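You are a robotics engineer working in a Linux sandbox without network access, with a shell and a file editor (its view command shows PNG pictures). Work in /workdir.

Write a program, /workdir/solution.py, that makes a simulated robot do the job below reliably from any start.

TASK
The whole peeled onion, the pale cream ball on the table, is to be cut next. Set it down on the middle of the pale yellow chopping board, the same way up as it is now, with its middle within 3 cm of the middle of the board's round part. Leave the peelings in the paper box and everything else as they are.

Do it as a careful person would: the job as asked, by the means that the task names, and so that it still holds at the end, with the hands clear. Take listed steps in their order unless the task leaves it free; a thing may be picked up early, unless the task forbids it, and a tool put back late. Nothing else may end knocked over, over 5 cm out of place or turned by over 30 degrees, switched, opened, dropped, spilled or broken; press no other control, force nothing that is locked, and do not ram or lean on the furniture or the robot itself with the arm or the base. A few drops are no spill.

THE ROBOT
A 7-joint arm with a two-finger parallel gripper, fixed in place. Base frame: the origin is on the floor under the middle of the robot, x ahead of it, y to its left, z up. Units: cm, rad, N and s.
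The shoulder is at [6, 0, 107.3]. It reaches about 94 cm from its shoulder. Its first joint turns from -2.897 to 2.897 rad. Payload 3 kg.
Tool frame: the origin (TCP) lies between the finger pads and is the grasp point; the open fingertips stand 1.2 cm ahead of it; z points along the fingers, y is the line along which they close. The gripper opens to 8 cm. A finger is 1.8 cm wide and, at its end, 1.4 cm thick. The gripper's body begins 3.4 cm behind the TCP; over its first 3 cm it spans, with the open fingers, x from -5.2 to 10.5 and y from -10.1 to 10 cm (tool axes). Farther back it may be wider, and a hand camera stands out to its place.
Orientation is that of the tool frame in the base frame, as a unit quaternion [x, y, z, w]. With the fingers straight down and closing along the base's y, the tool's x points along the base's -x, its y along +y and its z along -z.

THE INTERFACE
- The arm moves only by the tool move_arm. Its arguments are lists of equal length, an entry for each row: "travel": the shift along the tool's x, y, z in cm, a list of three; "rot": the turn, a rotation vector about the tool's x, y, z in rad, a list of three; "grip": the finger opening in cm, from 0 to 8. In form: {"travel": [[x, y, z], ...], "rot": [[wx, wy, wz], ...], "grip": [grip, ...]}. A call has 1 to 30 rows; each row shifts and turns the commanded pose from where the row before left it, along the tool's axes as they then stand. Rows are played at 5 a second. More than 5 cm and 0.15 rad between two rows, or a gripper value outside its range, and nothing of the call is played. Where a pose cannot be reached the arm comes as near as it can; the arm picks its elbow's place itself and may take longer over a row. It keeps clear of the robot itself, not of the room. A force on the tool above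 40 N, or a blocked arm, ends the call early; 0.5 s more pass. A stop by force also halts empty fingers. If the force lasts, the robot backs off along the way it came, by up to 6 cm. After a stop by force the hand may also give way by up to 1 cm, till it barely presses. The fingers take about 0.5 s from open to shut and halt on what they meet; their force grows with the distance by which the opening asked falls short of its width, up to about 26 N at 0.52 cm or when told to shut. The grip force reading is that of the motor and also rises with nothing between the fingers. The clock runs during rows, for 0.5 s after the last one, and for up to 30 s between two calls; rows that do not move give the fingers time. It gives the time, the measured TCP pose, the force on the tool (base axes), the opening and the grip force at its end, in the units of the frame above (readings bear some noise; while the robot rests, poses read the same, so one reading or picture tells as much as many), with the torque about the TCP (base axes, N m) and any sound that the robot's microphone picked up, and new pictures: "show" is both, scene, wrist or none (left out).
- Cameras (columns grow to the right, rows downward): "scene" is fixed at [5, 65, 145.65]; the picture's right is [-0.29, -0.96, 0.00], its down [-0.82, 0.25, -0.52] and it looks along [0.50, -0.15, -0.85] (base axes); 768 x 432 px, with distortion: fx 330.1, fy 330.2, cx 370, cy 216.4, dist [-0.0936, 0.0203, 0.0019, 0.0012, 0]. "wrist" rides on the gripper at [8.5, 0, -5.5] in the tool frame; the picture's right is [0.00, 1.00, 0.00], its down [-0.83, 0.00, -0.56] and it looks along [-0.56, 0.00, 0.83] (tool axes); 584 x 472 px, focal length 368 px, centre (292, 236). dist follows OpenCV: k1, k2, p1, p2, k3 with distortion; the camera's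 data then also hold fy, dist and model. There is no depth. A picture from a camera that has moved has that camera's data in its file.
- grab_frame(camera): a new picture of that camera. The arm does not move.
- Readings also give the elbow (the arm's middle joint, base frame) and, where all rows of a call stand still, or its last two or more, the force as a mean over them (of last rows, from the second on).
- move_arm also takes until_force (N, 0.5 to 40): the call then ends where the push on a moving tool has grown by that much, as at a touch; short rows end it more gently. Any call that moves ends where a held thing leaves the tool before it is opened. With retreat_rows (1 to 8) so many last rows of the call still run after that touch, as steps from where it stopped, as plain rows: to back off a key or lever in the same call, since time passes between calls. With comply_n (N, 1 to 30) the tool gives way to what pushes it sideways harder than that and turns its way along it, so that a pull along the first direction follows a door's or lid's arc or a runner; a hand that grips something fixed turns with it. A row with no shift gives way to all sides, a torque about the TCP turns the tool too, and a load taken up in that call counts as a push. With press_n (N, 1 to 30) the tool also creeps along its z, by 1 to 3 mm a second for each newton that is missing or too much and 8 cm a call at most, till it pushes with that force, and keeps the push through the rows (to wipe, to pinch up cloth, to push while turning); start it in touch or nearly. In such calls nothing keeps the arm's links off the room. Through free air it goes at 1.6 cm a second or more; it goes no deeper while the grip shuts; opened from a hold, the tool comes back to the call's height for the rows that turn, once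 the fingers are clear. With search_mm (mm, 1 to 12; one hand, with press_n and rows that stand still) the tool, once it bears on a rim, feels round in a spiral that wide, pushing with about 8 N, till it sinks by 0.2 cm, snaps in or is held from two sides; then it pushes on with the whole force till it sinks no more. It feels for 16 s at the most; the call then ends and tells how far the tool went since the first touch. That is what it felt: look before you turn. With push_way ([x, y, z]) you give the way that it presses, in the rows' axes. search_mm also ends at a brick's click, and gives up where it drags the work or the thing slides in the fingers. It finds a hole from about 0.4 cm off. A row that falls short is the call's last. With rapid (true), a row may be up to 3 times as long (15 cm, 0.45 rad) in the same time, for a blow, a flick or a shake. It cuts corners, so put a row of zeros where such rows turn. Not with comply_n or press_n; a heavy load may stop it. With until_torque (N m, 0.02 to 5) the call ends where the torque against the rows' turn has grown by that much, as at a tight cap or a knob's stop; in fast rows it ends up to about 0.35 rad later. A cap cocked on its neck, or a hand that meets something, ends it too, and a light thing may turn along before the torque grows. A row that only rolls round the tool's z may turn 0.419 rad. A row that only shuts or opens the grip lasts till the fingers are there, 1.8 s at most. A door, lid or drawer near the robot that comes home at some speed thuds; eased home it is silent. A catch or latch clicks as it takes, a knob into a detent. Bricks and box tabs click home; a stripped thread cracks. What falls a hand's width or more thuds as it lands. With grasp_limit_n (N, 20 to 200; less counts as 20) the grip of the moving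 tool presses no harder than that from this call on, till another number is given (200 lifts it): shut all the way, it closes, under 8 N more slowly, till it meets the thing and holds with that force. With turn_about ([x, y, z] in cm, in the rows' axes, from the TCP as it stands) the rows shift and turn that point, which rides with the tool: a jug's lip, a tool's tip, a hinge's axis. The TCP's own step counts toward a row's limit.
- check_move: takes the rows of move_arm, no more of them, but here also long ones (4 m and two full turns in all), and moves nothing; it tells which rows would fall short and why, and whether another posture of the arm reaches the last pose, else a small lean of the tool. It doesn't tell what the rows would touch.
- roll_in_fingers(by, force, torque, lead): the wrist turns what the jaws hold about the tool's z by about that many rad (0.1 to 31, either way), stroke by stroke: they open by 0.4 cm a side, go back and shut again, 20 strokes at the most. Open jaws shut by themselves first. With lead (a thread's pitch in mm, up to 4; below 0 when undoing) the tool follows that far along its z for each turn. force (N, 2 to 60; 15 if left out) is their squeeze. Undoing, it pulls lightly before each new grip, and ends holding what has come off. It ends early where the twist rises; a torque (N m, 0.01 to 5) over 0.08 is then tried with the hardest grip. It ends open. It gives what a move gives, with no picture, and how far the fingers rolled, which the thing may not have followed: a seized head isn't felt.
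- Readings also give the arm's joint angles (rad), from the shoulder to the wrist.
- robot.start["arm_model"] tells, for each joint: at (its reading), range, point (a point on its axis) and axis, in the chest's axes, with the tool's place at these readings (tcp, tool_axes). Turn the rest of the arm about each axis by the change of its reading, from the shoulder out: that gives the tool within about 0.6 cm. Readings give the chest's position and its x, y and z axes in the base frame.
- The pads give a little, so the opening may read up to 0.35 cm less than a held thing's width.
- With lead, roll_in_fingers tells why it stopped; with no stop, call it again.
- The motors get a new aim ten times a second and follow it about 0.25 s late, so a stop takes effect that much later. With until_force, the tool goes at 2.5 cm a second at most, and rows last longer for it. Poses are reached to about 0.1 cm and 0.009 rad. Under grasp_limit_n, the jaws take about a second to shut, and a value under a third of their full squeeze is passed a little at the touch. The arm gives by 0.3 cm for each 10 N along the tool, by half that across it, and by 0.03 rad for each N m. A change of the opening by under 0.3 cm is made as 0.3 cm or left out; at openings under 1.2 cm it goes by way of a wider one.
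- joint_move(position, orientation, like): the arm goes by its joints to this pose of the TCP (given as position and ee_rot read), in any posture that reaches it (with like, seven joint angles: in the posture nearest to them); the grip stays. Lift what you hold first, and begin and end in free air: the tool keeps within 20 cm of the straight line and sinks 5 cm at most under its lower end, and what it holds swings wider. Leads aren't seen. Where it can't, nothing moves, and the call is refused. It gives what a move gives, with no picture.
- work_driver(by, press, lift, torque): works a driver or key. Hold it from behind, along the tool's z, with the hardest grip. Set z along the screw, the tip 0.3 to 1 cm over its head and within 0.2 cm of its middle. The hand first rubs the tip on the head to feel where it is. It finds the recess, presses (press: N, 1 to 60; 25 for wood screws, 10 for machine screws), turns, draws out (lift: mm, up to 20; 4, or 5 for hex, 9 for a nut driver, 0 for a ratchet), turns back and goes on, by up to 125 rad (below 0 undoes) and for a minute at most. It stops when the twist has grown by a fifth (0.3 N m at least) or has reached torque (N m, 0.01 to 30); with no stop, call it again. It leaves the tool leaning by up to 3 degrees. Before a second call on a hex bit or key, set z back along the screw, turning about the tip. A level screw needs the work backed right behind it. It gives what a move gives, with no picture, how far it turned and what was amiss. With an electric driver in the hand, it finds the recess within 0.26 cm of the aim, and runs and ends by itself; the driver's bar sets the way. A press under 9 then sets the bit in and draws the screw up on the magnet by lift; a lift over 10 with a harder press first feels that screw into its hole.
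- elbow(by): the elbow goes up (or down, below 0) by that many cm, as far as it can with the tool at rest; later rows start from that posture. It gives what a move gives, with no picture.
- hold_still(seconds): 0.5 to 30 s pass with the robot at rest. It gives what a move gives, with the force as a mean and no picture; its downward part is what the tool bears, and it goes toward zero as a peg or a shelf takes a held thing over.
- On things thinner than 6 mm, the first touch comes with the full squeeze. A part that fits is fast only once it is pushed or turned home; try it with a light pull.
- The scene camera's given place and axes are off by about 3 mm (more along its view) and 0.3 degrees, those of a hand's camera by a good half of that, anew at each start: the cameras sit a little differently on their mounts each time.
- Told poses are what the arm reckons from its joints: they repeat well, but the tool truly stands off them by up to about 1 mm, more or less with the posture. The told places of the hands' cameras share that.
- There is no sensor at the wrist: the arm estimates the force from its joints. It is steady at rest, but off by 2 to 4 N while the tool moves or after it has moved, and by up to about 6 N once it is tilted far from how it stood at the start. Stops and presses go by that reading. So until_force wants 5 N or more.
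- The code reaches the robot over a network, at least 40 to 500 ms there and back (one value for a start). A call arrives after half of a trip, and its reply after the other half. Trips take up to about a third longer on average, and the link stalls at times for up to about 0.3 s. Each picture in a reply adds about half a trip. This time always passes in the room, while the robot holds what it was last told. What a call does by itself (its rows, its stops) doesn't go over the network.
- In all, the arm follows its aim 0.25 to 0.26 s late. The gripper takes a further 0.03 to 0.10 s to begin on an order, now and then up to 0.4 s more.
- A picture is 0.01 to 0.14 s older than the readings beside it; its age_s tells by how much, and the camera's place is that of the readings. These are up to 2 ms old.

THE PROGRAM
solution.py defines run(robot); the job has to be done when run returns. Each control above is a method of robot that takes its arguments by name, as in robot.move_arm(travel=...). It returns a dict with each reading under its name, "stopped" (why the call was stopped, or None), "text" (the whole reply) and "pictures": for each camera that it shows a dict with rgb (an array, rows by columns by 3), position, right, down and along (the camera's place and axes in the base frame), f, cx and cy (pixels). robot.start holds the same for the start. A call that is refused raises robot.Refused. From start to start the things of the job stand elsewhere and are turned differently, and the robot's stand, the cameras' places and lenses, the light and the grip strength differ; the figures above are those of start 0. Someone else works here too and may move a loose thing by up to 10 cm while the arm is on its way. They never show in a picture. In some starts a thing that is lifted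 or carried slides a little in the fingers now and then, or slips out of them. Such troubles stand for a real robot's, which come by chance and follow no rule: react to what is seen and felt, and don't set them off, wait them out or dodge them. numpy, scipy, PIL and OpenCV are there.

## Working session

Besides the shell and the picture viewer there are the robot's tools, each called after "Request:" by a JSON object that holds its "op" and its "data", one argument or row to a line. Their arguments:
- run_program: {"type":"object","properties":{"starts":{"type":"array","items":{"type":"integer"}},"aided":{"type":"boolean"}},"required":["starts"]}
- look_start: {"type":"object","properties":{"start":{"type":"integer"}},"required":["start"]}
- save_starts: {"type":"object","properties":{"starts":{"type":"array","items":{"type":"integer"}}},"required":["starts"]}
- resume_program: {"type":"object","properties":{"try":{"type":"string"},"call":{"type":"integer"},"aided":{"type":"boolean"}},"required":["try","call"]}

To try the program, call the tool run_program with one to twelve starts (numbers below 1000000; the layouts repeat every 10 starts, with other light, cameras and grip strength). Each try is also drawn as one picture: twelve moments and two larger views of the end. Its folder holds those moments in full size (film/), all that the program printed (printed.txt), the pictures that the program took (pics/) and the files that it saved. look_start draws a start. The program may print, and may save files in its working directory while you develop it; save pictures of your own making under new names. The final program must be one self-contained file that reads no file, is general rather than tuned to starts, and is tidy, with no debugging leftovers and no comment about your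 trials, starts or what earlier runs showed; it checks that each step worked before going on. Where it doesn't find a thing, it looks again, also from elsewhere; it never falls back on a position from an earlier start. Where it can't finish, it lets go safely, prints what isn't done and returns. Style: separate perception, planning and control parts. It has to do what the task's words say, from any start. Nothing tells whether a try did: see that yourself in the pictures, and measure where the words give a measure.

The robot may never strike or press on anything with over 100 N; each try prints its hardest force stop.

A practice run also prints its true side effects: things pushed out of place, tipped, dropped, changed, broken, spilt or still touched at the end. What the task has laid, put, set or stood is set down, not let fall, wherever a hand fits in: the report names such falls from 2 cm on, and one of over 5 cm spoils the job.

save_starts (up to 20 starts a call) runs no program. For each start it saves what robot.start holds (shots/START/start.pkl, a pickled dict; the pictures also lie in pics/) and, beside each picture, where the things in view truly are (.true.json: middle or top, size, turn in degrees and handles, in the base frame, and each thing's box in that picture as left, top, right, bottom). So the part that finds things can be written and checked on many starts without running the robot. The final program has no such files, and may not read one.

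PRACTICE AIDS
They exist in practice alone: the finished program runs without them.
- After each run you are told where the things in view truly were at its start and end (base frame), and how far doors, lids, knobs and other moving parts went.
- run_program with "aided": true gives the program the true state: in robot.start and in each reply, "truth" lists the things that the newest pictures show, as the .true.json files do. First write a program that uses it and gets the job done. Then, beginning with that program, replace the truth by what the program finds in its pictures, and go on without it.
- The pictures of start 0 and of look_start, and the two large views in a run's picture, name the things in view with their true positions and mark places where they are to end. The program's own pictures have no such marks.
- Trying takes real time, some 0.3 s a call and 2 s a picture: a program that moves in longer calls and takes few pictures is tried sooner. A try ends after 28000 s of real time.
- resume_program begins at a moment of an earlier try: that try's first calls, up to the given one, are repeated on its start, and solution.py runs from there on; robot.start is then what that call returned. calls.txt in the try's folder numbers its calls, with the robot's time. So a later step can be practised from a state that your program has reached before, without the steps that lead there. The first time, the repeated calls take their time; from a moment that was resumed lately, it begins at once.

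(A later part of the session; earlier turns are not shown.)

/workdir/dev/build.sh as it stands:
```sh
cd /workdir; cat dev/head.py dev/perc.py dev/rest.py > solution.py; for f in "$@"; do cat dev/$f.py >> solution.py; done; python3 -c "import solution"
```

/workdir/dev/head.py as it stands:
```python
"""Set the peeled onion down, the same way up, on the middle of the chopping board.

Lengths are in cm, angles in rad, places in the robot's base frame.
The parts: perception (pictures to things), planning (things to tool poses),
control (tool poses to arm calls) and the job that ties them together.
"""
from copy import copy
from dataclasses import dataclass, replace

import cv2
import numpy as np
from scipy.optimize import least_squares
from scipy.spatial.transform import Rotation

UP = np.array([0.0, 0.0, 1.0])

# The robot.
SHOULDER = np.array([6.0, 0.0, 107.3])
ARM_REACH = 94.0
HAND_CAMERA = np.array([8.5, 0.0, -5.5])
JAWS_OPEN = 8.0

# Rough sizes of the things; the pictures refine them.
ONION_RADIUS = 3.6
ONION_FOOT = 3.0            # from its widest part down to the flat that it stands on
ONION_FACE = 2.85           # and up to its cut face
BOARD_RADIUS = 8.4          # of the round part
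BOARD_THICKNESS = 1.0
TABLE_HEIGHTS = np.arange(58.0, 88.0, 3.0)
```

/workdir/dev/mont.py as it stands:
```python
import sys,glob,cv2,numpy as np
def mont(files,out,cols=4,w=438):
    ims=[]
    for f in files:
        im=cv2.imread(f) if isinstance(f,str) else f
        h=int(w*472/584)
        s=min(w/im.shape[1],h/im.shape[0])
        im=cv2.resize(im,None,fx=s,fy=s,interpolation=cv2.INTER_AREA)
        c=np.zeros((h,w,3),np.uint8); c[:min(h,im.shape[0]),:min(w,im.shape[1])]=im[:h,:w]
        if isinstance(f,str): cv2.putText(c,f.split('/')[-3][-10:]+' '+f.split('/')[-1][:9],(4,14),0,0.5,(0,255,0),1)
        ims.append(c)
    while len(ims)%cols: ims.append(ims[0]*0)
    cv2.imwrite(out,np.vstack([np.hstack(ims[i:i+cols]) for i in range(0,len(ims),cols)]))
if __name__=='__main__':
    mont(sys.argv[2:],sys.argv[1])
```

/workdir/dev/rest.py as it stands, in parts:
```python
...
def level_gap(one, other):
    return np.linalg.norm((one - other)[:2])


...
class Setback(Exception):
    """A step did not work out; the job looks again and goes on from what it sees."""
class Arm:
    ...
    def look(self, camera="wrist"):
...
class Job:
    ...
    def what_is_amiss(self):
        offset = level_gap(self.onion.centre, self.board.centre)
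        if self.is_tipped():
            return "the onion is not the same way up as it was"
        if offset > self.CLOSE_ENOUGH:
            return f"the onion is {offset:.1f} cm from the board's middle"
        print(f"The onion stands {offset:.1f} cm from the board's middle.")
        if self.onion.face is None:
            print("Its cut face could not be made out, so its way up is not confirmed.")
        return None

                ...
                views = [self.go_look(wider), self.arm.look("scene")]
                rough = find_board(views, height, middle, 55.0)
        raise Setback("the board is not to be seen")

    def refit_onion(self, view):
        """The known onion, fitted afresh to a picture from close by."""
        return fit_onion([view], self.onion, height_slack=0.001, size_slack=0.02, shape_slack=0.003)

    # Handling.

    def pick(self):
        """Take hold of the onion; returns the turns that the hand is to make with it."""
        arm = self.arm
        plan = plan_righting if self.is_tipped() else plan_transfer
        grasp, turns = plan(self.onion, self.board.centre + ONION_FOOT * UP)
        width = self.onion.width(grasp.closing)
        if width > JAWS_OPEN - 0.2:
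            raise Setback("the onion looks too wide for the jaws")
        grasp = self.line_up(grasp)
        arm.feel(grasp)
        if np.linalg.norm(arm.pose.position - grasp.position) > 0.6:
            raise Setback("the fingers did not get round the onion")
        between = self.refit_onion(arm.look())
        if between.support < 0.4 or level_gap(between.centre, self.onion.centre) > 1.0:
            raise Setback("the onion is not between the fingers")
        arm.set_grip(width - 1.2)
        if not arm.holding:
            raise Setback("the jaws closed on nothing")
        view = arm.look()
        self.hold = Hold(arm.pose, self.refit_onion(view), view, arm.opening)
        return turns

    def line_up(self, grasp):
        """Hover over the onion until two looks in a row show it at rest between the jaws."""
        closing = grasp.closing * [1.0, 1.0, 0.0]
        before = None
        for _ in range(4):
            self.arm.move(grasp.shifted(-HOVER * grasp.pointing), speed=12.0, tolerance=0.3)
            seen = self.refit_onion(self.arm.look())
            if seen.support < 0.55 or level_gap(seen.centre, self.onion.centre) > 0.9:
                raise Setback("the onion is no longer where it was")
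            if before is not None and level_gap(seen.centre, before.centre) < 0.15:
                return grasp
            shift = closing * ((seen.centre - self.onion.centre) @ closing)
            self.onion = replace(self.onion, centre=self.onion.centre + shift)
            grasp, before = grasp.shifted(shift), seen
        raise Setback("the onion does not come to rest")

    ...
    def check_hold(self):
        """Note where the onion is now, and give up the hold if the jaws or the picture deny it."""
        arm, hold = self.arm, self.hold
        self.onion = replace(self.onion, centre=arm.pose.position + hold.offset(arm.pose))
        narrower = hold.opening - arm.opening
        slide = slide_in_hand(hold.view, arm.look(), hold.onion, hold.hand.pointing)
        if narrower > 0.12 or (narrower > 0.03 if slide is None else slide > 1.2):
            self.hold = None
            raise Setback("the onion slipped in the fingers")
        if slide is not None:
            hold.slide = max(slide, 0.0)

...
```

```bash
cd /workdir; python3 - <<'E'
s=open('dev/rest.py').read()
def rep(a,b):
    global s
    assert s.count(a)==1,a
    s=s.replace(a,b)
rep('''        print(f"The onion stands {offset''','''        self.see_onion_again()
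        print(f"The onion stands {offset''')
rep('''    # Handling.
''','''    def see_onion_again(self):
        """Take a new hand picture, which has to show the onion where it was."""
        seen = self.refit_onion(self.arm.look())
        if seen.support < 0.5 or level_gap(seen.centre, self.onion.centre) > 1.0:
            raise Setback("the onion is no longer where it was")
        return seen

    # Handling.
''')
rep('''        between = self.refit_onion(arm.look())
        if between.support < 0.4 or level_gap(between.centre, self.onion.centre) > 1.0:
            raise Setback("the onion is not between the fingers")
''','''        self.see_onion_again()
''')
rep('''            seen = self.refit_onion(self.arm.look())
            if seen.support < 0.55 or level_gap(seen.centre, self.onion.centre) > 0.9:
                raise Setback("the onion is no longer where it was")
            if before''','''            seen = self.see_onion_again()
            if before''')
rep('''    return [board.centre + way * gap / distance for gap in gaps[gaps < distance - 0.5]] \\
        + [board.centre]
''','''    stops = [board.centre + way * gap / distance for gap in gaps if gap < distance - 0.5]
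    return stops + [board.centre]
''')
rep('''        if narrower > 0.12 or (narrower > 0.03 if slide is None else slide > 1.2):
''','''        out_of_place = narrower > 0.03 if slide is None else slide > 1.2
        if narrower > 0.12 or out_of_place:
''')
open('dev/rest.py','w').write(s)
E
sh dev/build.sh; grep -h refit runs/00[67]*/trace.txt | grep -o "sup[0-9.]*" | sort | uniq -c | head -14 | tr '\n' ' '; awk 'length>100' solution.py; python3 -m pyflakes solution.py 2>&1 | head; wc -l solution.py
```

```text
      1 sup0.10       2 sup0.12       1 sup0.26       1 sup0.42       1 sup0.44       1 sup0.46       2 sup0.50       1 sup0.52       1 sup0.56       1 sup0.58       4 sup0.67       2 sup0.68       1 sup0.69       4 sup0.71     """The direction from the onion's centre to the yellow core in its cut face, and its contrast."""
python3.13: No module named pyflakes
931 solution.py
```

Request:
{"op": "run_program", "data": {
  "starts": [101,112,123,134,145,156,167,178,189,190]
}}

```text
start 101: the program ran to its end; ended at 65 s after 41 calls; force stops 0; side effects: none; picture: runs/008_start101/film.png
truly, at the start (base frame, cm): peeled onion middle [35.9, 61.0, 74.9], turned -152.0 degrees; bamboo chopping board top [16.5, 70.0, 73.0], turned -135.0 degrees; bamboo chopping board middle [16.4, 68.5, 72.5], turned -109.0 degrees; curry plate middle [-6.4, 79.2, 74.2], turned -135.0 degrees
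truly, at the end (base frame, cm): peeled onion middle [16.6, 69.5, 75.9], turned -152.0 degrees; bamboo chopping board middle [16.4, 68.5, 72.5], turned -109.0 degrees; carrot peeling middle [20.7, 83.8, 74.3], turned -134.0 degrees; carrot peeling middle [21.8, 84.0, 74.6], turned -131.0 degrees; onion skin middle [25.3, 86.1, 75.1], turned -139.0 degrees; onion skin middle [22.8, 85.8, 74.4], turned -135.0 degrees; outer onion layer middle [19.8, 87.3, 75.1], turned -135.0 degrees; onion skin middle [18.3, 88.3, 73.7], turned -135.0 degrees; folded paper box middle [23.8, 89.4, 74.0], turned -146.0 degrees; onion end middle [29.0, 89.7, 72.6], turned -115.0 degrees; curry plate middle [-6.4, 79.2, 74.2], turned -135.0 degrees; onion end middle [26.2, 94.2, 73.2], turned 65.0 degrees; spoon middle [7.1, 95.5, 72.9], turned -130.0 degrees; garlic skin middle [43.0, 88.5, 72.6], turned -125.0 degrees; garlic clove in its skin middle [44.0, 87.8, 72.7], turned -125.0 degrees; garlic skin middle [34.2, 98.5, 72.6], turned -55.0 degrees
The onion stands 0.1 cm from the board's middle.
Done.

start 112: the program ran to its end; ended at 66 s after 41 calls; force stops 0; side effects: none; picture: runs/008_start112/film.png
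truly, at the start (base frame, cm): peeled onion middle [31.5, 53.5, 74.9], turned 36.0 degrees; bamboo chopping board top [23.5, 77.1, 73.0], turned -135.0 degrees; bamboo chopping board middle [23.5, 75.6, 72.5], turned -109.0 degrees
truly, at the end (base frame, cm): peeled onion middle [23.8, 77.1, 75.9], turned 37.0 degrees; bamboo chopping board middle [23.5, 75.6, 72.5], turned -109.0 degrees; carrot peeling middle [27.7, 90.9, 74.3], turned -134.0 degrees; carrot peeling middle [28.9, 91.1, 74.6], turned -131.0 degrees; onion skin middle [32.4, 93.2, 75.1], turned -139.0 degrees; onion skin middle [29.8, 92.9, 74.4], turned -135.0 degrees; outer onion layer middle [26.9, 94.3, 75.1], turned -135.0 degrees; onion skin middle [25.4, 95.4, 73.7], turned -135.0 degrees; folded paper box middle [30.8, 96.5, 74.0], turned -146.0 degrees; onion end middle [36.1, 96.8, 72.6], turned -115.0 degrees; curry plate middle [0.7, 86.3, 74.2], turned -135.0 degrees; onion end middle [33.2, 101.3, 73.2], turned 65.0 degrees; spoon middle [14.1, 102.5, 72.9], turned -130.0 degrees; garlic skin middle [50.1, 95.6, 72.6], turned -125.0 degrees; garlic skin middle [41.2, 105.5, 72.6], turned -55.0 degrees; garlic clove in its skin middle [42.3, 106.3, 72.7], turned -55.0 degrees
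The onion stands 0.4 cm from the board's middle.
Done.

start 123: the program ran to its end; ended at 75 s after 59 calls; force stops 0; side effects: none; picture: runs/008_start123/film.png
truly, at the start (base frame, cm): peeled onion middle [5.6, 52.7, 74.9], turned -51.0 degrees; bamboo chopping board top [12.9, 73.5, 73.0], turned -135.0 degrees; bamboo chopping board middle [12.9, 72.1, 72.5], turned -109.0 degrees
truly, at the end (base frame, cm): peeled onion middle [13.5, 73.4, 75.9], turned -46.0 degrees; bamboo chopping board top [12.9, 73.5, 73.0], turned -135.0 degrees; bamboo chopping board middle [12.9, 72.1, 72.5], turned -109.0 degrees; carrot peeling middle [17.1, 87.4, 74.3], turned -134.0 degrees; carrot peeling middle [18.3, 87.5, 74.6], turned -131.0 degrees; onion skin middle [21.7, 89.6, 75.1], turned -139.0 degrees; onion skin middle [19.2, 89.4, 74.4], turned -135.0 degrees; outer onion layer middle [16.3, 90.8, 75.1], turned -135.0 degrees; onion skin middle [14.7, 91.9, 73.7], turned -135.0 degrees; folded paper box middle [20.2, 92.9, 74.0], turned -146.0 degrees; onion end middle [25.5, 93.3, 72.6], turned -115.0 degrees; curry plate middle [-9.9, 82.7, 74.2], turned -135.0 degrees; spoon middle [3.5, 99.0, 72.9], turned -130.0 degrees
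Setback: the onion slipped in the fingers.
The onion stands 0.2 cm from the board's middle.
Done.

start 134: the program ran to its end; ended at 77 s after 41 calls; force stops 0; side effects: none; picture: runs/008_start134/film.png
truly, at the start (base frame, cm): peeled onion middle [26.9, 49.0, 74.9], turned -160.0 degrees; bamboo chopping board top [20.0, 73.5, 73.0], turned -135.0 degrees
truly, at the end (base frame, cm): peeled onion middle [20.2, 73.2, 75.9], turned -160.0 degrees; bamboo chopping board middle [20.0, 72.1, 72.5], turned -109.0 degrees; carrot peeling middle [24.2, 87.4, 74.3], turned -134.0 degrees; carrot peeling middle [25.3, 87.5, 74.6], turned -131.0 degrees; onion skin middle [28.8, 89.6, 75.1], turned -139.0 degrees; onion skin middle [26.3, 89.4, 74.4], turned -135.0 degrees; outer onion layer middle [23.4, 90.8, 75.1], turned -135.0 degrees; onion skin middle [21.8, 91.9, 73.7], turned -135.0 degrees; folded paper box middle [27.3, 92.9, 74.0], turned -146.0 degrees; onion end middle [32.6, 93.3, 72.6], turned -115.0 degrees; curry plate middle [-2.8, 82.7, 74.2], turned -135.0 degrees; spoon middle [10.6, 99.0, 72.9], turned -130.0 degrees; block of curry roux middle [53.7, 90.7, 73.3], turned -135.0 degrees; block of curry roux middle [56.0, 88.4, 73.3], turned -135.0 degrees
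truly, parts that move: upper handle of the garlic press turns from 0 (shut) to 125 (open) degrees: -0 at the start, -0 to -0 on the way, -0 at the end; dial turns from 0 (shut) to 355 (open) degrees: 0 at the start, 0 to 0 on the way, 0 at the end
The onion stands 0.2 cm from the board's middle.
Done.

start 145: the program ran to its end; ended at 67 s after 41 calls; force stops 0; side effects: none; picture: runs/008_start145/film.png
truly, at the start (base frame, cm): peeled onion middle [19.3, 45.2, 74.9], turned -95.0 degrees; bamboo chopping board top [16.5, 70.0, 73.0], turned -135.0 degrees; curry plate middle [-6.4, 79.2, 74.2], turned -135.0 degrees
truly, at the end (base frame, cm): peeled onion middle [16.9, 69.4, 75.9], turned -94.0 degrees; bamboo chopping board middle [16.4, 68.5, 72.5], turned -109.0 degrees; carrot peeling middle [20.7, 83.8, 74.3], turned -134.0 degrees; carrot peeling middle [21.8, 84.0, 74.6], turned -131.0 degrees; onion skin middle [25.3, 86.1, 75.1], turned -139.0 degrees; onion skin middle [22.8, 85.8, 74.4], turned -135.0 degrees; outer onion layer middle [19.8, 87.3, 75.1], turned -135.0 degrees; onion skin middle [18.3, 88.3, 73.7], turned -135.0 degrees; folded paper box middle [23.8, 89.4, 74.0], turned -146.0 degrees; onion end middle [29.0, 89.7, 72.6], turned -115.0 degrees; curry plate middle [-6.4, 79.2, 74.2], turned -135.0 degrees; onion end middle [26.2, 94.2, 73.2], turned 65.0 degrees; spoon middle [7.1, 95.5, 72.9], turned -130.0 degrees; garlic skin middle [43.0, 88.5, 72.6], turned -125.0 degrees; garlic clove in its skin middle [44.0, 87.8, 72.7], turned -125.0 degrees; garlic skin middle [34.2, 98.5, 72.6], turned -55.0 degrees
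The onion stands 0.2 cm from the board's middle.
Done.

start 156: the program ran to its end; ended at 106 s after 81 calls; force stops 0; side effects: none; picture: runs/008_start156/film.png
truly, at the start (base frame, cm): peeled onion middle [17.5, 47.9, 74.9], turned 117.0 degrees; bamboo chopping board top [20.0, 73.5, 73.0], turned -135.0 degrees
truly, at the end (base frame, cm): peeled onion middle [20.1, 73.2, 75.9], turned 124.0 degrees; bamboo chopping board middle [19.9, 72.1, 72.5], turned -109.0 degrees; carrot peeling middle [24.2, 87.4, 74.3], turned -134.0 degrees; carrot peeling middle [25.3, 87.5, 74.6], turned -131.0 degrees; onion skin middle [28.8, 89.6, 75.1], turned -139.0 degrees; onion skin middle [26.3, 89.4, 74.4], turned -135.0 degrees; outer onion layer middle [23.4, 90.8, 75.1], turned -135.0 degrees; onion skin middle [21.8, 91.9, 73.7], turned -135.0 degrees; folded paper box middle [27.3, 92.9, 74.0], turned -146.0 degrees; onion end middle [32.5, 93.3, 72.6], turned -115.0 degrees; curry plate middle [-2.8, 82.7, 74.2], turned -135.0 degrees; onion end middle [29.7, 97.7, 73.2], turned 65.0 degrees; spoon middle [10.6, 99.0, 72.9], turned -130.0 degrees; garlic skin middle [46.5, 92.1, 72.6], turned -125.0 degrees; garlic clove in its skin middle [47.5, 91.4, 72.7], turned -125.0 degrees; garlic skin middle [37.7, 102.0, 72.6], turned -55.0 degrees
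Setback: the onion slipped in the fingers.
Setback: the onion slipped in the fingers.
The onion stands 0.2 cm from the board's middle.
Done.

start 167: the program ran to its end; ended at 57 s after 41 calls; force stops 0; side effects: none; picture: runs/008_start167/film.png
truly, at the start (base frame, cm): peeled onion middle [23.0, 46.4, 74.9], turned 106.0 degrees; bamboo chopping board top [20.0, 73.5, 73.0], turned -135.0 degrees
truly, at the end (base frame, cm): peeled onion middle [20.1, 73.1, 75.9], turned 106.0 degrees; bamboo chopping board middle [20.0, 72.1, 72.5], turned -109.0 degrees; carrot peeling middle [24.2, 87.4, 74.3], turned -134.0 degrees; carrot peeling middle [25.3, 87.5, 74.6], turned -131.0 degrees; onion skin middle [28.8, 89.6, 75.1], turned -139.0 degrees; onion skin middle [26.3, 89.4, 74.4], turned -135.0 degrees; outer onion layer middle [23.4, 90.8, 75.1], turned -135.0 degrees; onion skin middle [21.8, 91.9, 73.7], turned -135.0 degrees; folded paper box middle [27.3, 92.9, 74.0], turned -146.0 degrees; onion end middle [32.6, 93.3, 72.6], turned -115.0 degrees; curry plate middle [-2.8, 82.7, 74.2], turned -135.0 degrees; onion end middle [29.7, 97.7, 73.2], turned 65.0 degrees; spoon middle [10.6, 99.0, 72.9], turned -130.0 degrees; garlic skin middle [46.5, 92.1, 72.6], turned -125.0 degrees; garlic clove in its skin middle [47.6, 91.4, 72.7], turned -125.0 degrees; garlic skin middle [37.7, 102.0, 72.6], turned -55.0 degrees
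The onion stands 0.1 cm from the board's middle.
Done.

start 178: the program ran to its end; ended at 49 s after 41 calls; force stops 0; side effects: none; picture: runs/008_start178/film.png
truly, at the start (base frame, cm): peeled onion middle [31.0, 48.6, 74.9], turned 53.0 degrees; bamboo chopping board top [20.0, 66.4, 73.0], turned -135.0 degrees
truly, at the end (base frame, cm): peeled onion middle [20.1, 66.0, 75.9], turned 53.0 degrees; bamboo chopping board middle [20.0, 65.0, 72.5], turned -109.0 degrees; carrot peeling middle [24.2, 80.3, 74.3], turned -134.0 degrees; carrot peeling middle [25.3, 80.5, 74.6], turned -131.0 degrees; onion skin middle [28.8, 82.6, 75.1], turned -139.0 degrees; onion skin middle [26.3, 82.3, 74.4], turned -135.0 degrees; outer onion layer middle [23.4, 83.7, 75.1], turned -135.0 degrees; onion skin middle [21.8, 84.8, 73.7], turned -135.0 degrees; folded paper box middle [27.3, 85.9, 74.0], turned -146.0 degrees; onion end middle [32.6, 86.2, 72.6], turned -115.0 degrees; curry plate middle [-2.8, 75.7, 74.2], turned -135.0 degrees; onion end middle [29.7, 90.7, 73.2], turned 65.0 degrees; spoon middle [10.6, 91.9, 72.9], turned -130.0 degrees; garlic skin middle [37.7, 94.9, 72.6], turned -55.0 degrees; garlic clove in its skin middle [38.7, 95.7, 72.7], turned -55.0 degrees
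The onion stands 0.2 cm from the board's middle.
Done.

start 189: the program ran to its end; ended at 51 s after 41 calls; force stops 0; side effects: none; picture: runs/008_start189/film.png
truly, at the start (base frame, cm): peeled onion middle [31.0, 61.2, 74.9], turned 94.0 degrees; bamboo chopping board top [20.0, 80.6, 73.0], turned -135.0 degrees
truly, at the end (base frame, cm): peeled onion middle [20.3, 80.3, 75.9], turned 93.0 degrees; bamboo chopping board middle [19.9, 79.2, 72.5], turned -109.0 degrees; carrot peeling middle [24.2, 94.5, 74.3], turned -134.0 degrees; carrot peeling middle [25.3, 94.6, 74.6], turned -131.0 degrees; onion skin middle [28.8, 96.7, 75.1], turned -139.0 degrees; onion skin middle [26.3, 96.4, 74.4], turned -135.0 degrees; outer onion layer middle [23.4, 97.9, 75.1], turned -135.0 degrees; onion skin middle [21.8, 98.9, 73.7], turned -135.0 degrees; folded paper box middle [27.3, 100.0, 74.0], turned -146.0 degrees; curry plate middle [-2.8, 89.8, 74.2], turned -135.0 degrees; spoon middle [10.6, 106.1, 72.9], turned -130.0 degrees
The onion stands 0.2 cm from the board's middle.
Done.

start 190: the program ran to its end; ended at 46 s after 41 calls; force stops 0; side effects: none; picture: runs/008_start190/film.png
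truly, at the start (base frame, cm): peeled onion middle [37.9, 55.2, 74.9], turned 151.0 degrees; bamboo chopping board top [23.5, 70.0, 73.0], turned -135.0 degrees
truly, at the end (base frame, cm): peeled onion middle [23.7, 70.2, 75.9], turned 153.0 degrees; bamboo chopping board middle [23.5, 68.5, 72.5], turned -109.0 degrees; carrot peeling middle [27.7, 83.9, 74.3], turned -134.0 degrees; carrot peeling middle [28.9, 84.0, 74.6], turned -131.0 degrees; onion skin middle [32.3, 86.1, 75.1], turned -139.0 degrees; onion skin middle [29.8, 85.8, 74.4], turned -135.0 degrees; outer onion layer middle [26.9, 87.3, 75.1], turned -135.0 degrees; onion skin middle [25.3, 88.3, 73.7], turned -135.0 degrees; folded paper box middle [30.8, 89.4, 74.0], turned -146.0 degrees; onion end middle [36.1, 89.7, 72.6], turned -115.0 degrees; curry plate middle [0.7, 79.2, 74.2], turned -135.0 degrees; onion end middle [33.2, 94.2, 73.2], turned 65.0 degrees; spoon middle [14.1, 95.5, 72.9], turned -130.0 degrees; garlic skin middle [41.2, 98.5, 72.6], turned -55.0 degrees; dial middle [38.5, 107.8, 76.8], turned to 0.0 degrees (shut 0.0, open 355.0); upper handle of the garlic press middle [29.5, 109.4, 75.2], turned to -0.0 degrees (shut 0.0, open 125.0)
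truly, parts that move: dial turns from 0 (shut) to 355 (open) degrees: 0 at the start, 0 to 0 on the way, 0 at the end; upper handle of the garlic press turns from 0 (shut) to 125 (open) degrees: -0 at the start, -0 to -0 on the way, -0 at the end
The onion stands 0.6 cm from the board's middle.
Done.
```

```bash
cd /workdir; for f in runs/00[67]*/trace.txt; do grep -B1 -E "refit.*sup0\.[2-5]" $f | grep -v '^--' | sed -E 's/^  move [0-9]+ ([0-9.]+) .* (h[-0-9.]+ t[0-9.]+) \[[^]]*\] ([0-9.]+) [0-9.]+ +\[\(([^)]*)\).*/\1 \2 \3 \4/' | paste - - | sed "s#^#${f:5:11} #"; done; python3 - <<'E'
import sys,glob; sys.path.insert(0,'dev')
from mont import mont
mont([sorted(glob.glob(d+'/pics/*wrist.png'))[-1] for d in sorted(glob.glob('runs/008*'))],'/tmp/a.png',5,330)
E
grep -c "^def \|^class " solution.py; grep "^def \|^class " solution.py | sort | uniq -d; wc -l dev/head.py dev/perc.py dev/rest.py
```

```text
007_start46 81.9 h0.55 t0.42 8.0 [27.6, 57.2, 74.9], -172.0, 0	refit_onion [27.45 57.35 75.14] sup0.42 rel [ 0.15  0.07 -0.41]
007_start46 84.0 h0.55 t0.42 6.97 [27.5, 57.4, 74.9], -172.0, 0	refit_onion [27.46 57.59 75.14] sup0.46 rel [ 0.16  0.32 -0.42]
007_start46 132.1 h0.11 t0.42 8.0 [27.9, 57.6, 74.9], -167.0, 0	refit_onion [28.04 57.59 75.06] sup0.50 rel [ 0.6  -0.05 -0.39]
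007_start46 134.1 h0.11 t0.42 6.97 [27.8, 57.7, 74.9], -167.0, 0	refit_onion [28.01 57.77 75.06] sup0.52 rel [ 0.58  0.11 -0.41]
007_start47 20.2 h0.44 t0.42 8.0 [23.0, 46.4, 74.9], 106.0, 0	refit_onion [23.54 46.63 74.73] sup0.58 rel [ 2.92  1.06 -5.77]
007_start47 22.0 h0.45 t0.42 8.0 [23.0, 46.4, 74.9], 106.0, 0	refit_onion [23.56 46.6  74.73] sup0.56 rel [ 2.92  1.34 -5.78]
007_start47 25.5 h0.45 t0.42 8.0 [23.0, 46.4, 74.9], 106.0, 0	refit_onion [23.37 46.66 74.73] sup0.44 rel [ 0.35  0.34 -0.4 ]
007_start47 27.5 h0.45 t0.42 7.36 [23.0, 46.4, 74.9], 106.0, 0	refit_onion [23.52 46.69 74.73] sup0.50 rel [ 0.5   0.38 -0.38]
007_start48 16.7 h0.99 t0.42 7.99 [35.0, 55.6, 74.9], 53.0, 0	refit_onion [32.15 48.5  75.17] sup0.26 rel [ 2.32  2.1  -5.77]
43
   31 dev/head.py
  348 dev/perc.py
  552 dev/rest.py
  931 total
```

View /tmp/a.png

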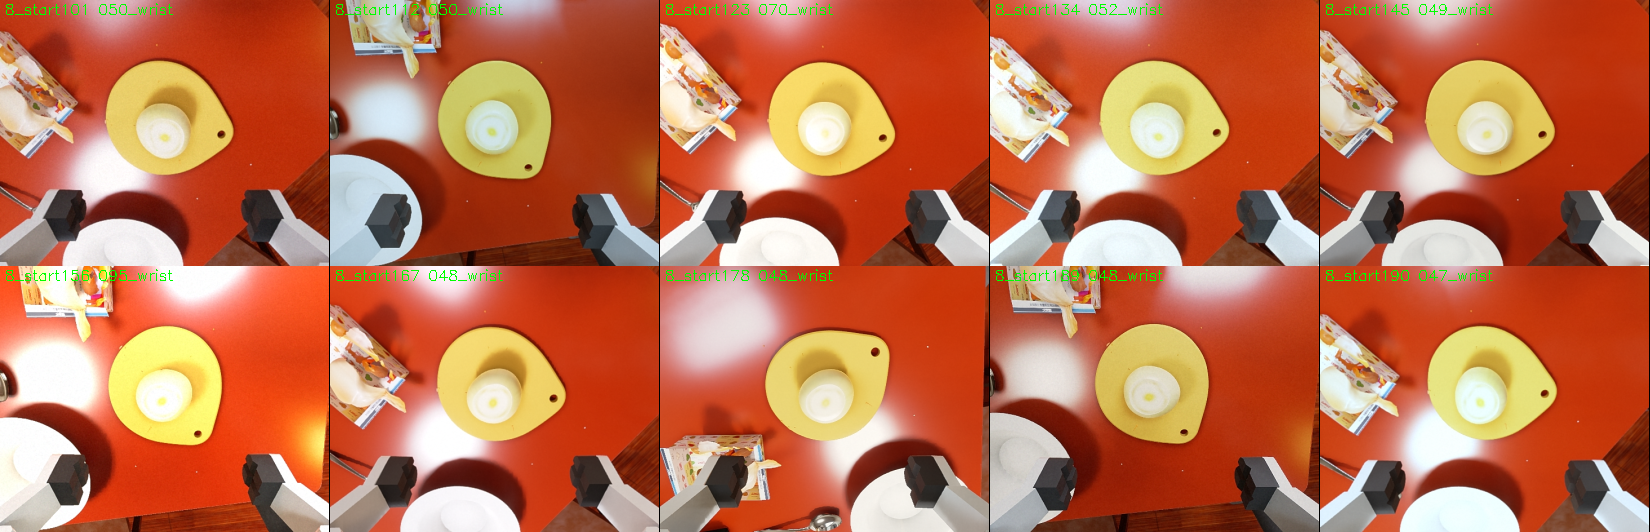

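```bash
cd /workdir; wc -l solution.py; sed -n 1,480p solution.py
```

```text
931 solution.py
"""Set the peeled onion down, the same way up, on the middle of the chopping board.

Lengths are in cm, angles in rad, places in the robot's base frame.
The parts: perception (pictures to things), planning (things to tool poses),
control (tool poses to arm calls) and the job that ties them together.
"""
from copy import copy
from dataclasses import dataclass, replace

import cv2
import numpy as np
from scipy.optimize import least_squares
from scipy.spatial.transform import Rotation

UP = np.array([0.0, 0.0, 1.0])

# The robot.
SHOULDER = np.array([6.0, 0.0, 107.3])
ARM_REACH = 94.0
HAND_CAMERA = np.array([8.5, 0.0, -5.5])
JAWS_OPEN = 8.0

# Rough sizes of the things; the pictures refine them.
ONION_RADIUS = 3.6
ONION_FOOT = 3.0            # from its widest part down to the flat that it stands on
ONION_FACE = 2.85           # and up to its cut face
BOARD_RADIUS = 8.4          # of the round part
BOARD_THICKNESS = 1.0
TABLE_HEIGHTS = np.arange(58.0, 88.0, 3.0)


# ---------------------------------------------------------------- perception

class View:
    """One picture with the camera that took it."""

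    def __init__(self, picture):
        self.rgb = cv2.GaussianBlur(picture["rgb"].astype(np.float32), (0, 0), 0.8)
        self.origin = np.asarray(picture["position"], float)
        self.axes = np.array([picture["right"], picture["down"], picture["along"]], float)
        self.focal = np.array([picture["f"], picture.get("fy", picture["f"])])
        self.middle = np.array([picture["cx"], picture["cy"]])
        self.dist = np.asarray(picture.get("dist", np.zeros(5)), float)

    def project(self, points):
        """Pixels of base-frame points; NaN for those far outside the field of view."""
        local = (points - self.origin) @ self.axes.T
        ahead = local[..., 2] > 0.4 * np.linalg.norm(local, axis=-1)
        depth = np.where(ahead, local[..., 2], np.nan)
        x, y = local[..., 0] / depth, local[..., 1] / depth
        k1, k2, p1, p2, k3 = self.dist
        r2 = x * x + y * y
        radial = 1 + r2 * (k1 + r2 * (k2 + r2 * k3))
        bent = np.stack([x * radial + 2 * p1 * x * y + p2 * (r2 + 2 * x * x),
                         y * radial + p1 * (r2 + 2 * y * y) + 2 * p2 * x * y], -1)
        return bent * self.focal + self.middle

    def rays(self, pixels):
        """Unit directions, in the base frame, through an (n, 2) array of pixels."""
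        bent = ((pixels - self.middle) / self.focal).reshape(-1, 1, 2)
        flat = cv2.undistortPoints(bent, np.eye(3), self.dist).reshape(-1, 2)
        return unit(np.c_[flat, np.ones(len(flat))] @ self.axes)

    def colours(self, points):
        """Colours seen toward an (n, m, 3) array of points; NaN outside the picture."""
        pixels = np.nan_to_num(self.project(points), nan=-9.0).astype(np.float32)
        return cv2.remap(self.rgb, pixels[..., 0], pixels[..., 1], cv2.INTER_LINEAR,
                         borderMode=cv2.BORDER_CONSTANT, borderValue=(np.nan,) * 3)


@dataclass
class Onion:
    """An ellipsoid: mean radius, flattening along two level diagonals, and height ratio."""
    centre: np.ndarray
    radius: float = ONION_RADIUS
    oval: tuple = (0.0, 0.0)
    squat: float = 0.96
    support: float = 0.0        # least share of its outline that the pictures confirm
    face: np.ndarray = None     # the way that its cut face points, if that was seen

    @property
    def shape(self):
        """The matrix that maps the unit sphere onto the onion."""
        a, b = self.oval
        return self.radius * np.array([[1 + a, b, 0], [b, 1 - a, 0], [0, 0, self.squat]])

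    @property
    def long_axis(self):
        return 0.5 * np.arctan2(self.oval[1], self.oval[0])

    @property
    def tilt(self):
        return 0.0 if self.face is None else np.arccos(np.clip(self.face[2], -1.0, 1.0))

    def width(self, direction):
        return 2 * np.linalg.norm(self.shape @ direction)


def unit(vectors):
    return vectors / np.linalg.norm(vectors, axis=-1, keepdims=True)


def ramp(value, low, high):
    """0 at low, 1 at high, and 0 for NaN."""
    return np.nan_to_num(np.clip((value - low) / (high - low), 0.0, 1.0))


def colour_ratios(rgb):
    """Green over red and blue over green: these hold under changes of brightness."""
    return rgb[..., 1] / (rgb[..., 0] + 1), rgb[..., 2] / (rgb[..., 1] + 1)


def cream(rgb):
    green, blue = colour_ratios(rgb)
    return (ramp(green, 0.66, 0.82) * ramp(blue, 0.25, 0.4) * ramp(blue, 1.25, 1.12)
            * ramp(rgb[..., 1], 50, 90))


def flesh(rgb):
    """Cream that is too pale for the board."""
    return cream(rgb) * ramp(colour_ratios(rgb)[1], 0.55, 0.75)


def yellow(rgb):
    green, blue = colour_ratios(rgb)
    return ramp(green, 0.68, 0.8) * ramp(blue, 0.92, 0.68) * ramp(rgb[..., 1], 50, 80)


def red(rgb):
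    return colour_ratios(rgb)[0] < 0.62


def rings(directions, count):
    """For each unit direction, a ring of unit vectors square to it."""
    first = unit(np.cross(directions, [0.8, 0.6, 0.0]))
    second = np.cross(directions, first)
    angle = np.linspace(0, 2 * np.pi, count, endpoint=False)[:, None]
    return first[..., None, :] * np.cos(angle) + second[..., None, :] * np.sin(angle)


def onion_guesses(view, heights, count=6):
    """Places at the given heights where the picture shows a cream disc of the onion's size."""
    stride = 3
    rows, columns = np.nonzero(cream(view.rgb[::stride, ::stride]) > 0.7)
    if len(rows) == 0:
        return []
    rays = view.rays(stride * np.c_[columns, rows].astype(float))
    rays = rays[rays[:, 2] < -0.35]
    places, scores = [], []
    for height in heights:
        centres = view.origin + rays * ((height - view.origin[2]) / rays[:, 2:])
        centres = centres[np.linalg.norm(centres - SHOULDER, axis=1) < ARM_REACH]
        _, spaced = np.unique(np.round(centres / 0.4), axis=0, return_index=True)
        centres = centres[spaced][:30000]
        if len(centres) == 0:
            continue
        ring = ONION_RADIUS * rings(unit(centres - view.origin), 20)
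        inside = view.colours(centres[:, None] + 0.82 * ring)
        outside = view.colours(centres[:, None] + 1.18 * ring)
        core = view.colours(centres[:, None] + 0.35 * ring[:, ::2])
        edge = cream(inside) * ramp(np.linalg.norm(inside - outside, axis=-1), 10, 70)
        places.append(centres)
        scores.append(edge.mean(1) * flesh(core).mean(1))
    if not places:
        return []
    places, scores = np.concatenate(places), np.concatenate(scores)
    sights = unit(places - view.origin)
    guesses = []
    while len(guesses) < count and scores.max() > 0.25:
        best = places[np.argmax(scores)]
        guesses.append(Onion(best))
        apart = np.linalg.norm(sights - unit(best - view.origin), axis=1)
        scores[apart * np.linalg.norm(best - view.origin) < 0.6 * ONION_RADIUS] = 0.0
    return guesses


OUTLINE_POINTS = 72


def outline_spokes(view, onion):
    """Vectors from the onion's centre to its outline as this camera sees it."""
    eye = np.linalg.solve(onion.shape, view.origin - onion.centre)
    distance = np.linalg.norm(eye)
    return rings(eye / distance, OUTLINE_POINTS) @ onion.shape / np.sqrt(1 - distance ** -2)


def outline_rays(view, onion, span):
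    """Rays to the sharp edges within span (a share of the radius) of the expected outline.

    Also returns how many of the outline's points lie in the picture.
    """
    spokes = outline_spokes(view, onion)
    pixel = np.linalg.norm(view.origin - onion.centre) / onion.radius / view.focal[0]
    narrow, wide = 4, 12
    steps = int(2 * span / pixel) + wide + 1
    scales = 1 + 0.5 * pixel * np.arange(-steps, steps + 1)
    profile = view.colours(onion.centre + spokes[:, None] * scales[:, None])
    middle = np.arange(wide, len(scales) - wide)

    def jumps(outward):
        change = profile[:, middle - narrow] - profile[:, middle + outward]
        return np.nan_to_num(np.linalg.norm(change, axis=-1))

    jump, scales = jumps(narrow), scales[middle]
    crest = (jump > 16) & (jump >= np.roll(jump, 1, 1)) & (jump >= np.roll(jump, -1, 1))
    crest &= jump > 0.7 * jumps(wide)           # glare on the table fades out softly
    crest[:, [0, -1]] = False
    closeness = np.exp(-((scales - 1) / span) ** 2)
    inside, outside = profile[:, middle - narrow], profile[:, middle + narrow]
    green = colour_ratios(inside)[0]
    pale = np.maximum(ramp(green, 0.48, 0.64), ramp(green - colour_ratios(outside)[0], 0.1, 0.25))
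    outermost = 1 - 0.6 * flesh(outside)        # rather than the rim of the cut face
    strength = crest * jump / (jump + 40) * closeness * pale * outermost
    near = np.abs(np.arange(len(scales)) - strength.argmax(1)[:, None]) <= narrow
    weight = near * np.clip(jump - 0.6 * (jump * near).max(1, keepdims=True), 1e-6, None)
    scale = (weight * scales).sum(1) / weight.sum(1)
    in_picture = np.isfinite(profile[:, steps, 0])
    found = in_picture & (strength.max(1) > 0.05)
    edges = onion.centre + spokes[found] * scale[found, None]
    return unit(edges - view.origin), in_picture.sum()


def outline_misses(view, onion, rays):
    """By how much each ray passes outside the onion."""
    inverse = np.linalg.inv(onion.shape)
    eye = inverse @ (view.origin - onion.centre)
    return onion.radius * (np.linalg.norm(np.cross(unit(rays @ inverse), eye), axis=1) - 1)


def fit_onion(views, guess, height_slack=5.0, size_slack=0.2, shape_slack=0.08):
    """Fit the ellipsoid to its outline in the views; the slacks say how far it may leave guess."""
    def build(p):
        return Onion(p[:3], p[3], (p[4], p[5]), p[6])

    prior = np.r_[guess.centre, guess.radius, guess.oval, guess.squat]
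    slack = np.array([5.0, 5.0, height_slack, size_slack, shape_slack, shape_slack,
                      shape_slack / 4])
    onion, params = guess, prior
    for span in (0.25, 0.15, 0.08):
        seen = [outline_rays(view, onion, span) for view in views]

        def residuals(p):
            model = build(p)
            misses = np.concatenate([outline_misses(view, model, rays)
                                     for view, (rays, _) in zip(views, seen)])
            robust = np.sign(misses) * np.sqrt(np.log1p((misses / (0.8 * span + 0.04)) ** 2))
            return np.r_[robust, (p - prior) / slack]

        params = least_squares(residuals, params, x_scale=slack, max_nfev=25).x
        onion = build(params)
        if min(np.linalg.norm(view.origin - onion.centre) for view in views) < 2 * onion.radius:
            return replace(guess, support=0.0)
    onion.support = min(np.sum(np.abs(outline_misses(view, onion, rays)) < 0.17)
                        / max(in_picture, 0.7 * OUTLINE_POINTS)
                        for view, (rays, in_picture) in zip(views, seen))
    return onion


def best_fit(views, guess, shifts, *slacks):
    """The best-supported of the fits that begin at guess shifted in these ways."""
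    fits = [fit_onion(views, replace(guess, centre=guess.centre + shift), *slacks)
            for shift in shifts]
    return max(fits, key=lambda fit: fit.support)


def find_onions(view, heights, height_slack):
    """Onions that one picture shows at about these heights, the likeliest first."""
    fits = []
    for guess in onion_guesses(view, heights):
        nearer = np.outer([0.0, 0.07, 0.14], view.origin - guess.centre)
        fits.append(best_fit([view], guess, nearer, height_slack, 0.06, 0.03))
    fits = [fit for fit in fits if fit.support > 0.5 and abs(fit.radius - ONION_RADIUS) < 0.35]
    return sorted(fits, key=lambda fit: -fit.support)


def find_core(view, onion):
    """The direction from the onion's centre to the yellow core in its cut face, and its contrast."""
    sight = unit(view.origin - onion.centre)
    across, down = rings(sight, 4)[:2]
    u, v = np.meshgrid(*[np.linspace(-1, 1, 61)] * 2)
    facing = u * u + v * v < 0.92
    u, v = u[facing, None], v[facing, None]
    ways = u * across + v * down + np.sqrt(1 - u * u - v * v) * sight
    spots = onion.centre + ONION_FACE * ways
    ring = rings(ways, 12)
    core = view.colours(spots[:, None] + 0.15 * ring).mean(1)
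    face = view.colours(spots[:, None] + 1.0 * ring)
    whiter = colour_ratios(face)[1] - colour_ratios(core)[1][:, None]
    bluer = (face[..., 2] - core[:, None, 2]) / (face[..., 1] + 1)
    contrast = np.nan_to_num(np.minimum(whiter, bluer).min(1)) * ~red(face).any(1)
    return ways[np.argmax(contrast)], contrast.max()


def find_face(views, onion):
    """The way that the onion's cut face points, or None if no view shows its core."""
    way, contrast = max((find_core(view, onion) for view in views), key=lambda core: core[1])
    return way if contrast > 0.09 else None


def slide_in_hand(before, now, onion, way):
    """How far the held onion has moved along way between two hand pictures; None if unclear.

    onion and way are given as they stood in the first of the two.
    """
    view = copy(before)
    view.rgb = now.rgb
    slides, scores = np.arange(-0.4, 2.8, 0.1), []
    for slide in slides:
        slid = replace(onion, centre=onion.centre + slide * way)
        spokes = outline_spokes(view, slid)
        spokes = spokes[unit(spokes) @ way > 0.3]
        colours = view.colours(slid.centre + spokes[:, None] * np.linspace(0.95, 1.05, 7)[:, None])
        jump = np.linalg.norm(colours[:, 2:] - colours[:, :-2], axis=-1).max(1)
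        scores.append(ramp(jump, 8, 30).mean() if len(spokes) else 0.0)
    scores = np.array(scores)
    return slides[scores > 0.9 * scores.max()].mean() if scores.max() > 0.55 else None


@dataclass
class Board:
    """The round part of the chopping board."""
    centre: np.ndarray
    radius: float
    seen: float                 # share of that disc which the pictures show as yellow


def find_board(views, height, around, extent, radius=None, hidden=None):
    """The free-standing disc at this height that covers most yellow and least bare table.

    hidden is an onion whose outline is left out of the pictures.
    """
    cell = 0.25
    steps = np.arange(-extent, extent + cell, cell)
    x, y = np.meshgrid(around[0] + steps, around[1] + steps)
    plane = np.stack([x, y, np.full_like(x, height)], -1)
    wood, table = np.zeros(x.shape), np.zeros(x.shape, bool)
    for view in views:
        colours = view.colours(plane)
        if hidden is not None:
            gap = np.cross(unit(plane - view.origin), hidden.centre - view.origin)
            colours[np.linalg.norm(gap, axis=-1) < hidden.radius + 0.6] = np.nan
        wood = np.maximum(wood, yellow(colours))
        table |= red(colours)
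    table &= wood < 0.5

    def total(values, inner, outer):
        span = np.arange(-int(outer / cell), int(outer / cell) + 1) * cell
        gap = np.hypot(*np.meshgrid(span, span))
        kernel = ((gap >= inner) & (gap <= outer)).astype(np.float32)
        sums = cv2.filter2D(values.astype(np.float32), -1, kernel,
                            borderType=cv2.BORDER_CONSTANT)
        return sums, kernel.sum()

    beyond, area = total(wood, 1.3 * BOARD_RADIUS, 1.6 * BOARD_RADIUS)
    allowed = (beyond < 0.2 * area) & (np.linalg.norm(plane - SHOULDER, axis=-1) < ARM_REACH + 10)
    best, best_score = None, 0.0
    for size in [radius] if radius else BOARD_RADIUS + np.arange(-1.5, 1.6, cell):
        score = allowed * total(1.1 * wood - 3.0 * table - 0.1, 0.0, size)[0]
        centre = plane[np.unravel_index(np.argmax(score), score.shape)]
        covered = np.linalg.norm(plane - centre, axis=-1) <= size
        if score.max() > best_score and table[covered].mean() < 0.06:
            best, best_score = Board(centre, size, wood[covered].mean()), score.max()
    return best


def camera_side_error(view):
    """How far the hand camera sits right of its told place, from the open fingers' symmetry."""
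    rows, width, slide = slice(330, 440), 120, 30
    slope = cv2.Sobel(np.log(view.rgb[rows] + 20), cv2.CV_32F, 1, 0)
    edges = np.minimum(np.linalg.norm(slope, axis=-1), 1.5)
    left = edges[:, 50:50 + width].copy()
    mirrored = edges[:, ::-1][:, 50 - slide:50 + width + slide].copy()
    match = cv2.matchTemplate(mirrored, left, cv2.TM_CCOEFF_NORMED)[0]
    if match.max() < 0.4:
        return None
    pixels = (np.argmax(match) - slide) / 2
    return pixels * np.linalg.norm(HAND_CAMERA) / view.focal[0]


# ------------------------------------------------------------------ planning

WRIST_BEHIND = 20.7         # from the TCP back along the tool to the wrist
WRIST_ASIDE = 8.8           # and from the tool's axis in toward the arm
WRIST_REACH = 69.5          # from the shoulder, with the elbow still a little bent
MID_TURN = 0.8              # the heading, from straight outward, that centres the last joint
MOST_TURN = 2.6             # either way from there
MOST_LEAN = 0.35            # more would bring the gripper's body down to the table,
MOST_PITCH = 0.8            # unless the hand camera is on the high side
LOOK_PITCH = 0.3            # brings the spot right under the hand camera into its picture
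HOVER = 6.0
CARRY_CLEARANCE = 1.4


@dataclass
class Pose:
    """The TCP's place, the heading that the hand camera faces, and a tilt from straight down."""
    position: np.ndarray
    heading: float
    tilt: np.ndarray

    @property
    def rotation(self):
        return Rotation.from_rotvec(self.tilt) * Rotation.from_euler("yz", [np.pi, self.heading])

    @property
    def pointing(self):
        return self.rotation.apply([0.0, 0.0, 1.0])

    @property
    def closing(self):
        return self.rotation.apply([0.0, 1.0, 0.0])

    def at(self, position):
        return replace(self, position=np.asarray(position, float))

    def shifted(self, shift):
        return self.at(self.position + shift)

    def toward(self, other, share):
        return Pose(self.position + share * (other.position - self.position),
                    self.heading + share * (other.heading - self.heading),
                    self.tilt + share * (other.tilt - self.tilt))


def level(heading):
    return np.array([np.cos(heading), np.sin(heading), 0.0])


def bearing(place):
    return np.arctan2(place[1] - SHOULDER[1], place[0] - SHOULDER[0])


def level_gap(one, other):
    return np.linalg.norm((one - other)[:2])


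def nearest_angle(angle, wanted, period):
    return angle + period * np.round((wanted - angle) / period)


def pitched(position, heading, pitch):
    """A pose that is tilted about the closing line, with the hand camera on the high side."""
    return Pose(position, heading, pitch * np.cross(UP, level(heading)))


def overreach(pose):
    """By how much the pose lies beyond the arm's easy reach."""
    hand = pose.position - WRIST_BEHIND * pose.pointing - SHOULDER
    along = hand @ pose.pointing
    across = np.linalg.norm(hand - along * pose.pointing) - WRIST_ASIDE
    return max(np.hypot(along, across) - WRIST_REACH, 0.0)


def within_reach(pose):
    """The pose, shifted away from the robot or toward it as far as it takes to reach it."""
    outward = level(bearing(pose.position))
    pose = pose.shifted(max(38.0 - level_gap(pose.position, SHOULDER), 0.0) * outward)
    while overreach(pose) > 0 and level_gap(pose.position, SHOULDER) > 38.0:
        pose = pose.shifted(-0.5 * outward)
    return pose


def look_pose(target, distance, slant, turn):
    """The pose from which the hand camera sees target at this slant, facing turn off outward."""
    heading = bearing(target) + turn
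    hand = pitched(target, heading, LOOK_PITCH)
    eye = target + distance * (np.cos(slant) * UP - np.sin(slant) * level(heading))
    return hand.at(eye - hand.rotation.apply(HAND_CAMERA))


def look_turn(target, distance, variant):
    """A turn for looking at target that keeps the pose in reach; variant changes the choice."""
    turns = np.roll([MID_TURN, 2 * MID_TURN, 3 * MID_TURN], -variant)
    return min(turns, key=lambda turn: overreach(look_pose(target, distance, 0.0, turn)))


def search_poses(around):
    """High views of the table round a place."""
    outward = level(bearing(around))
    aside = np.cross(UP, outward)
```

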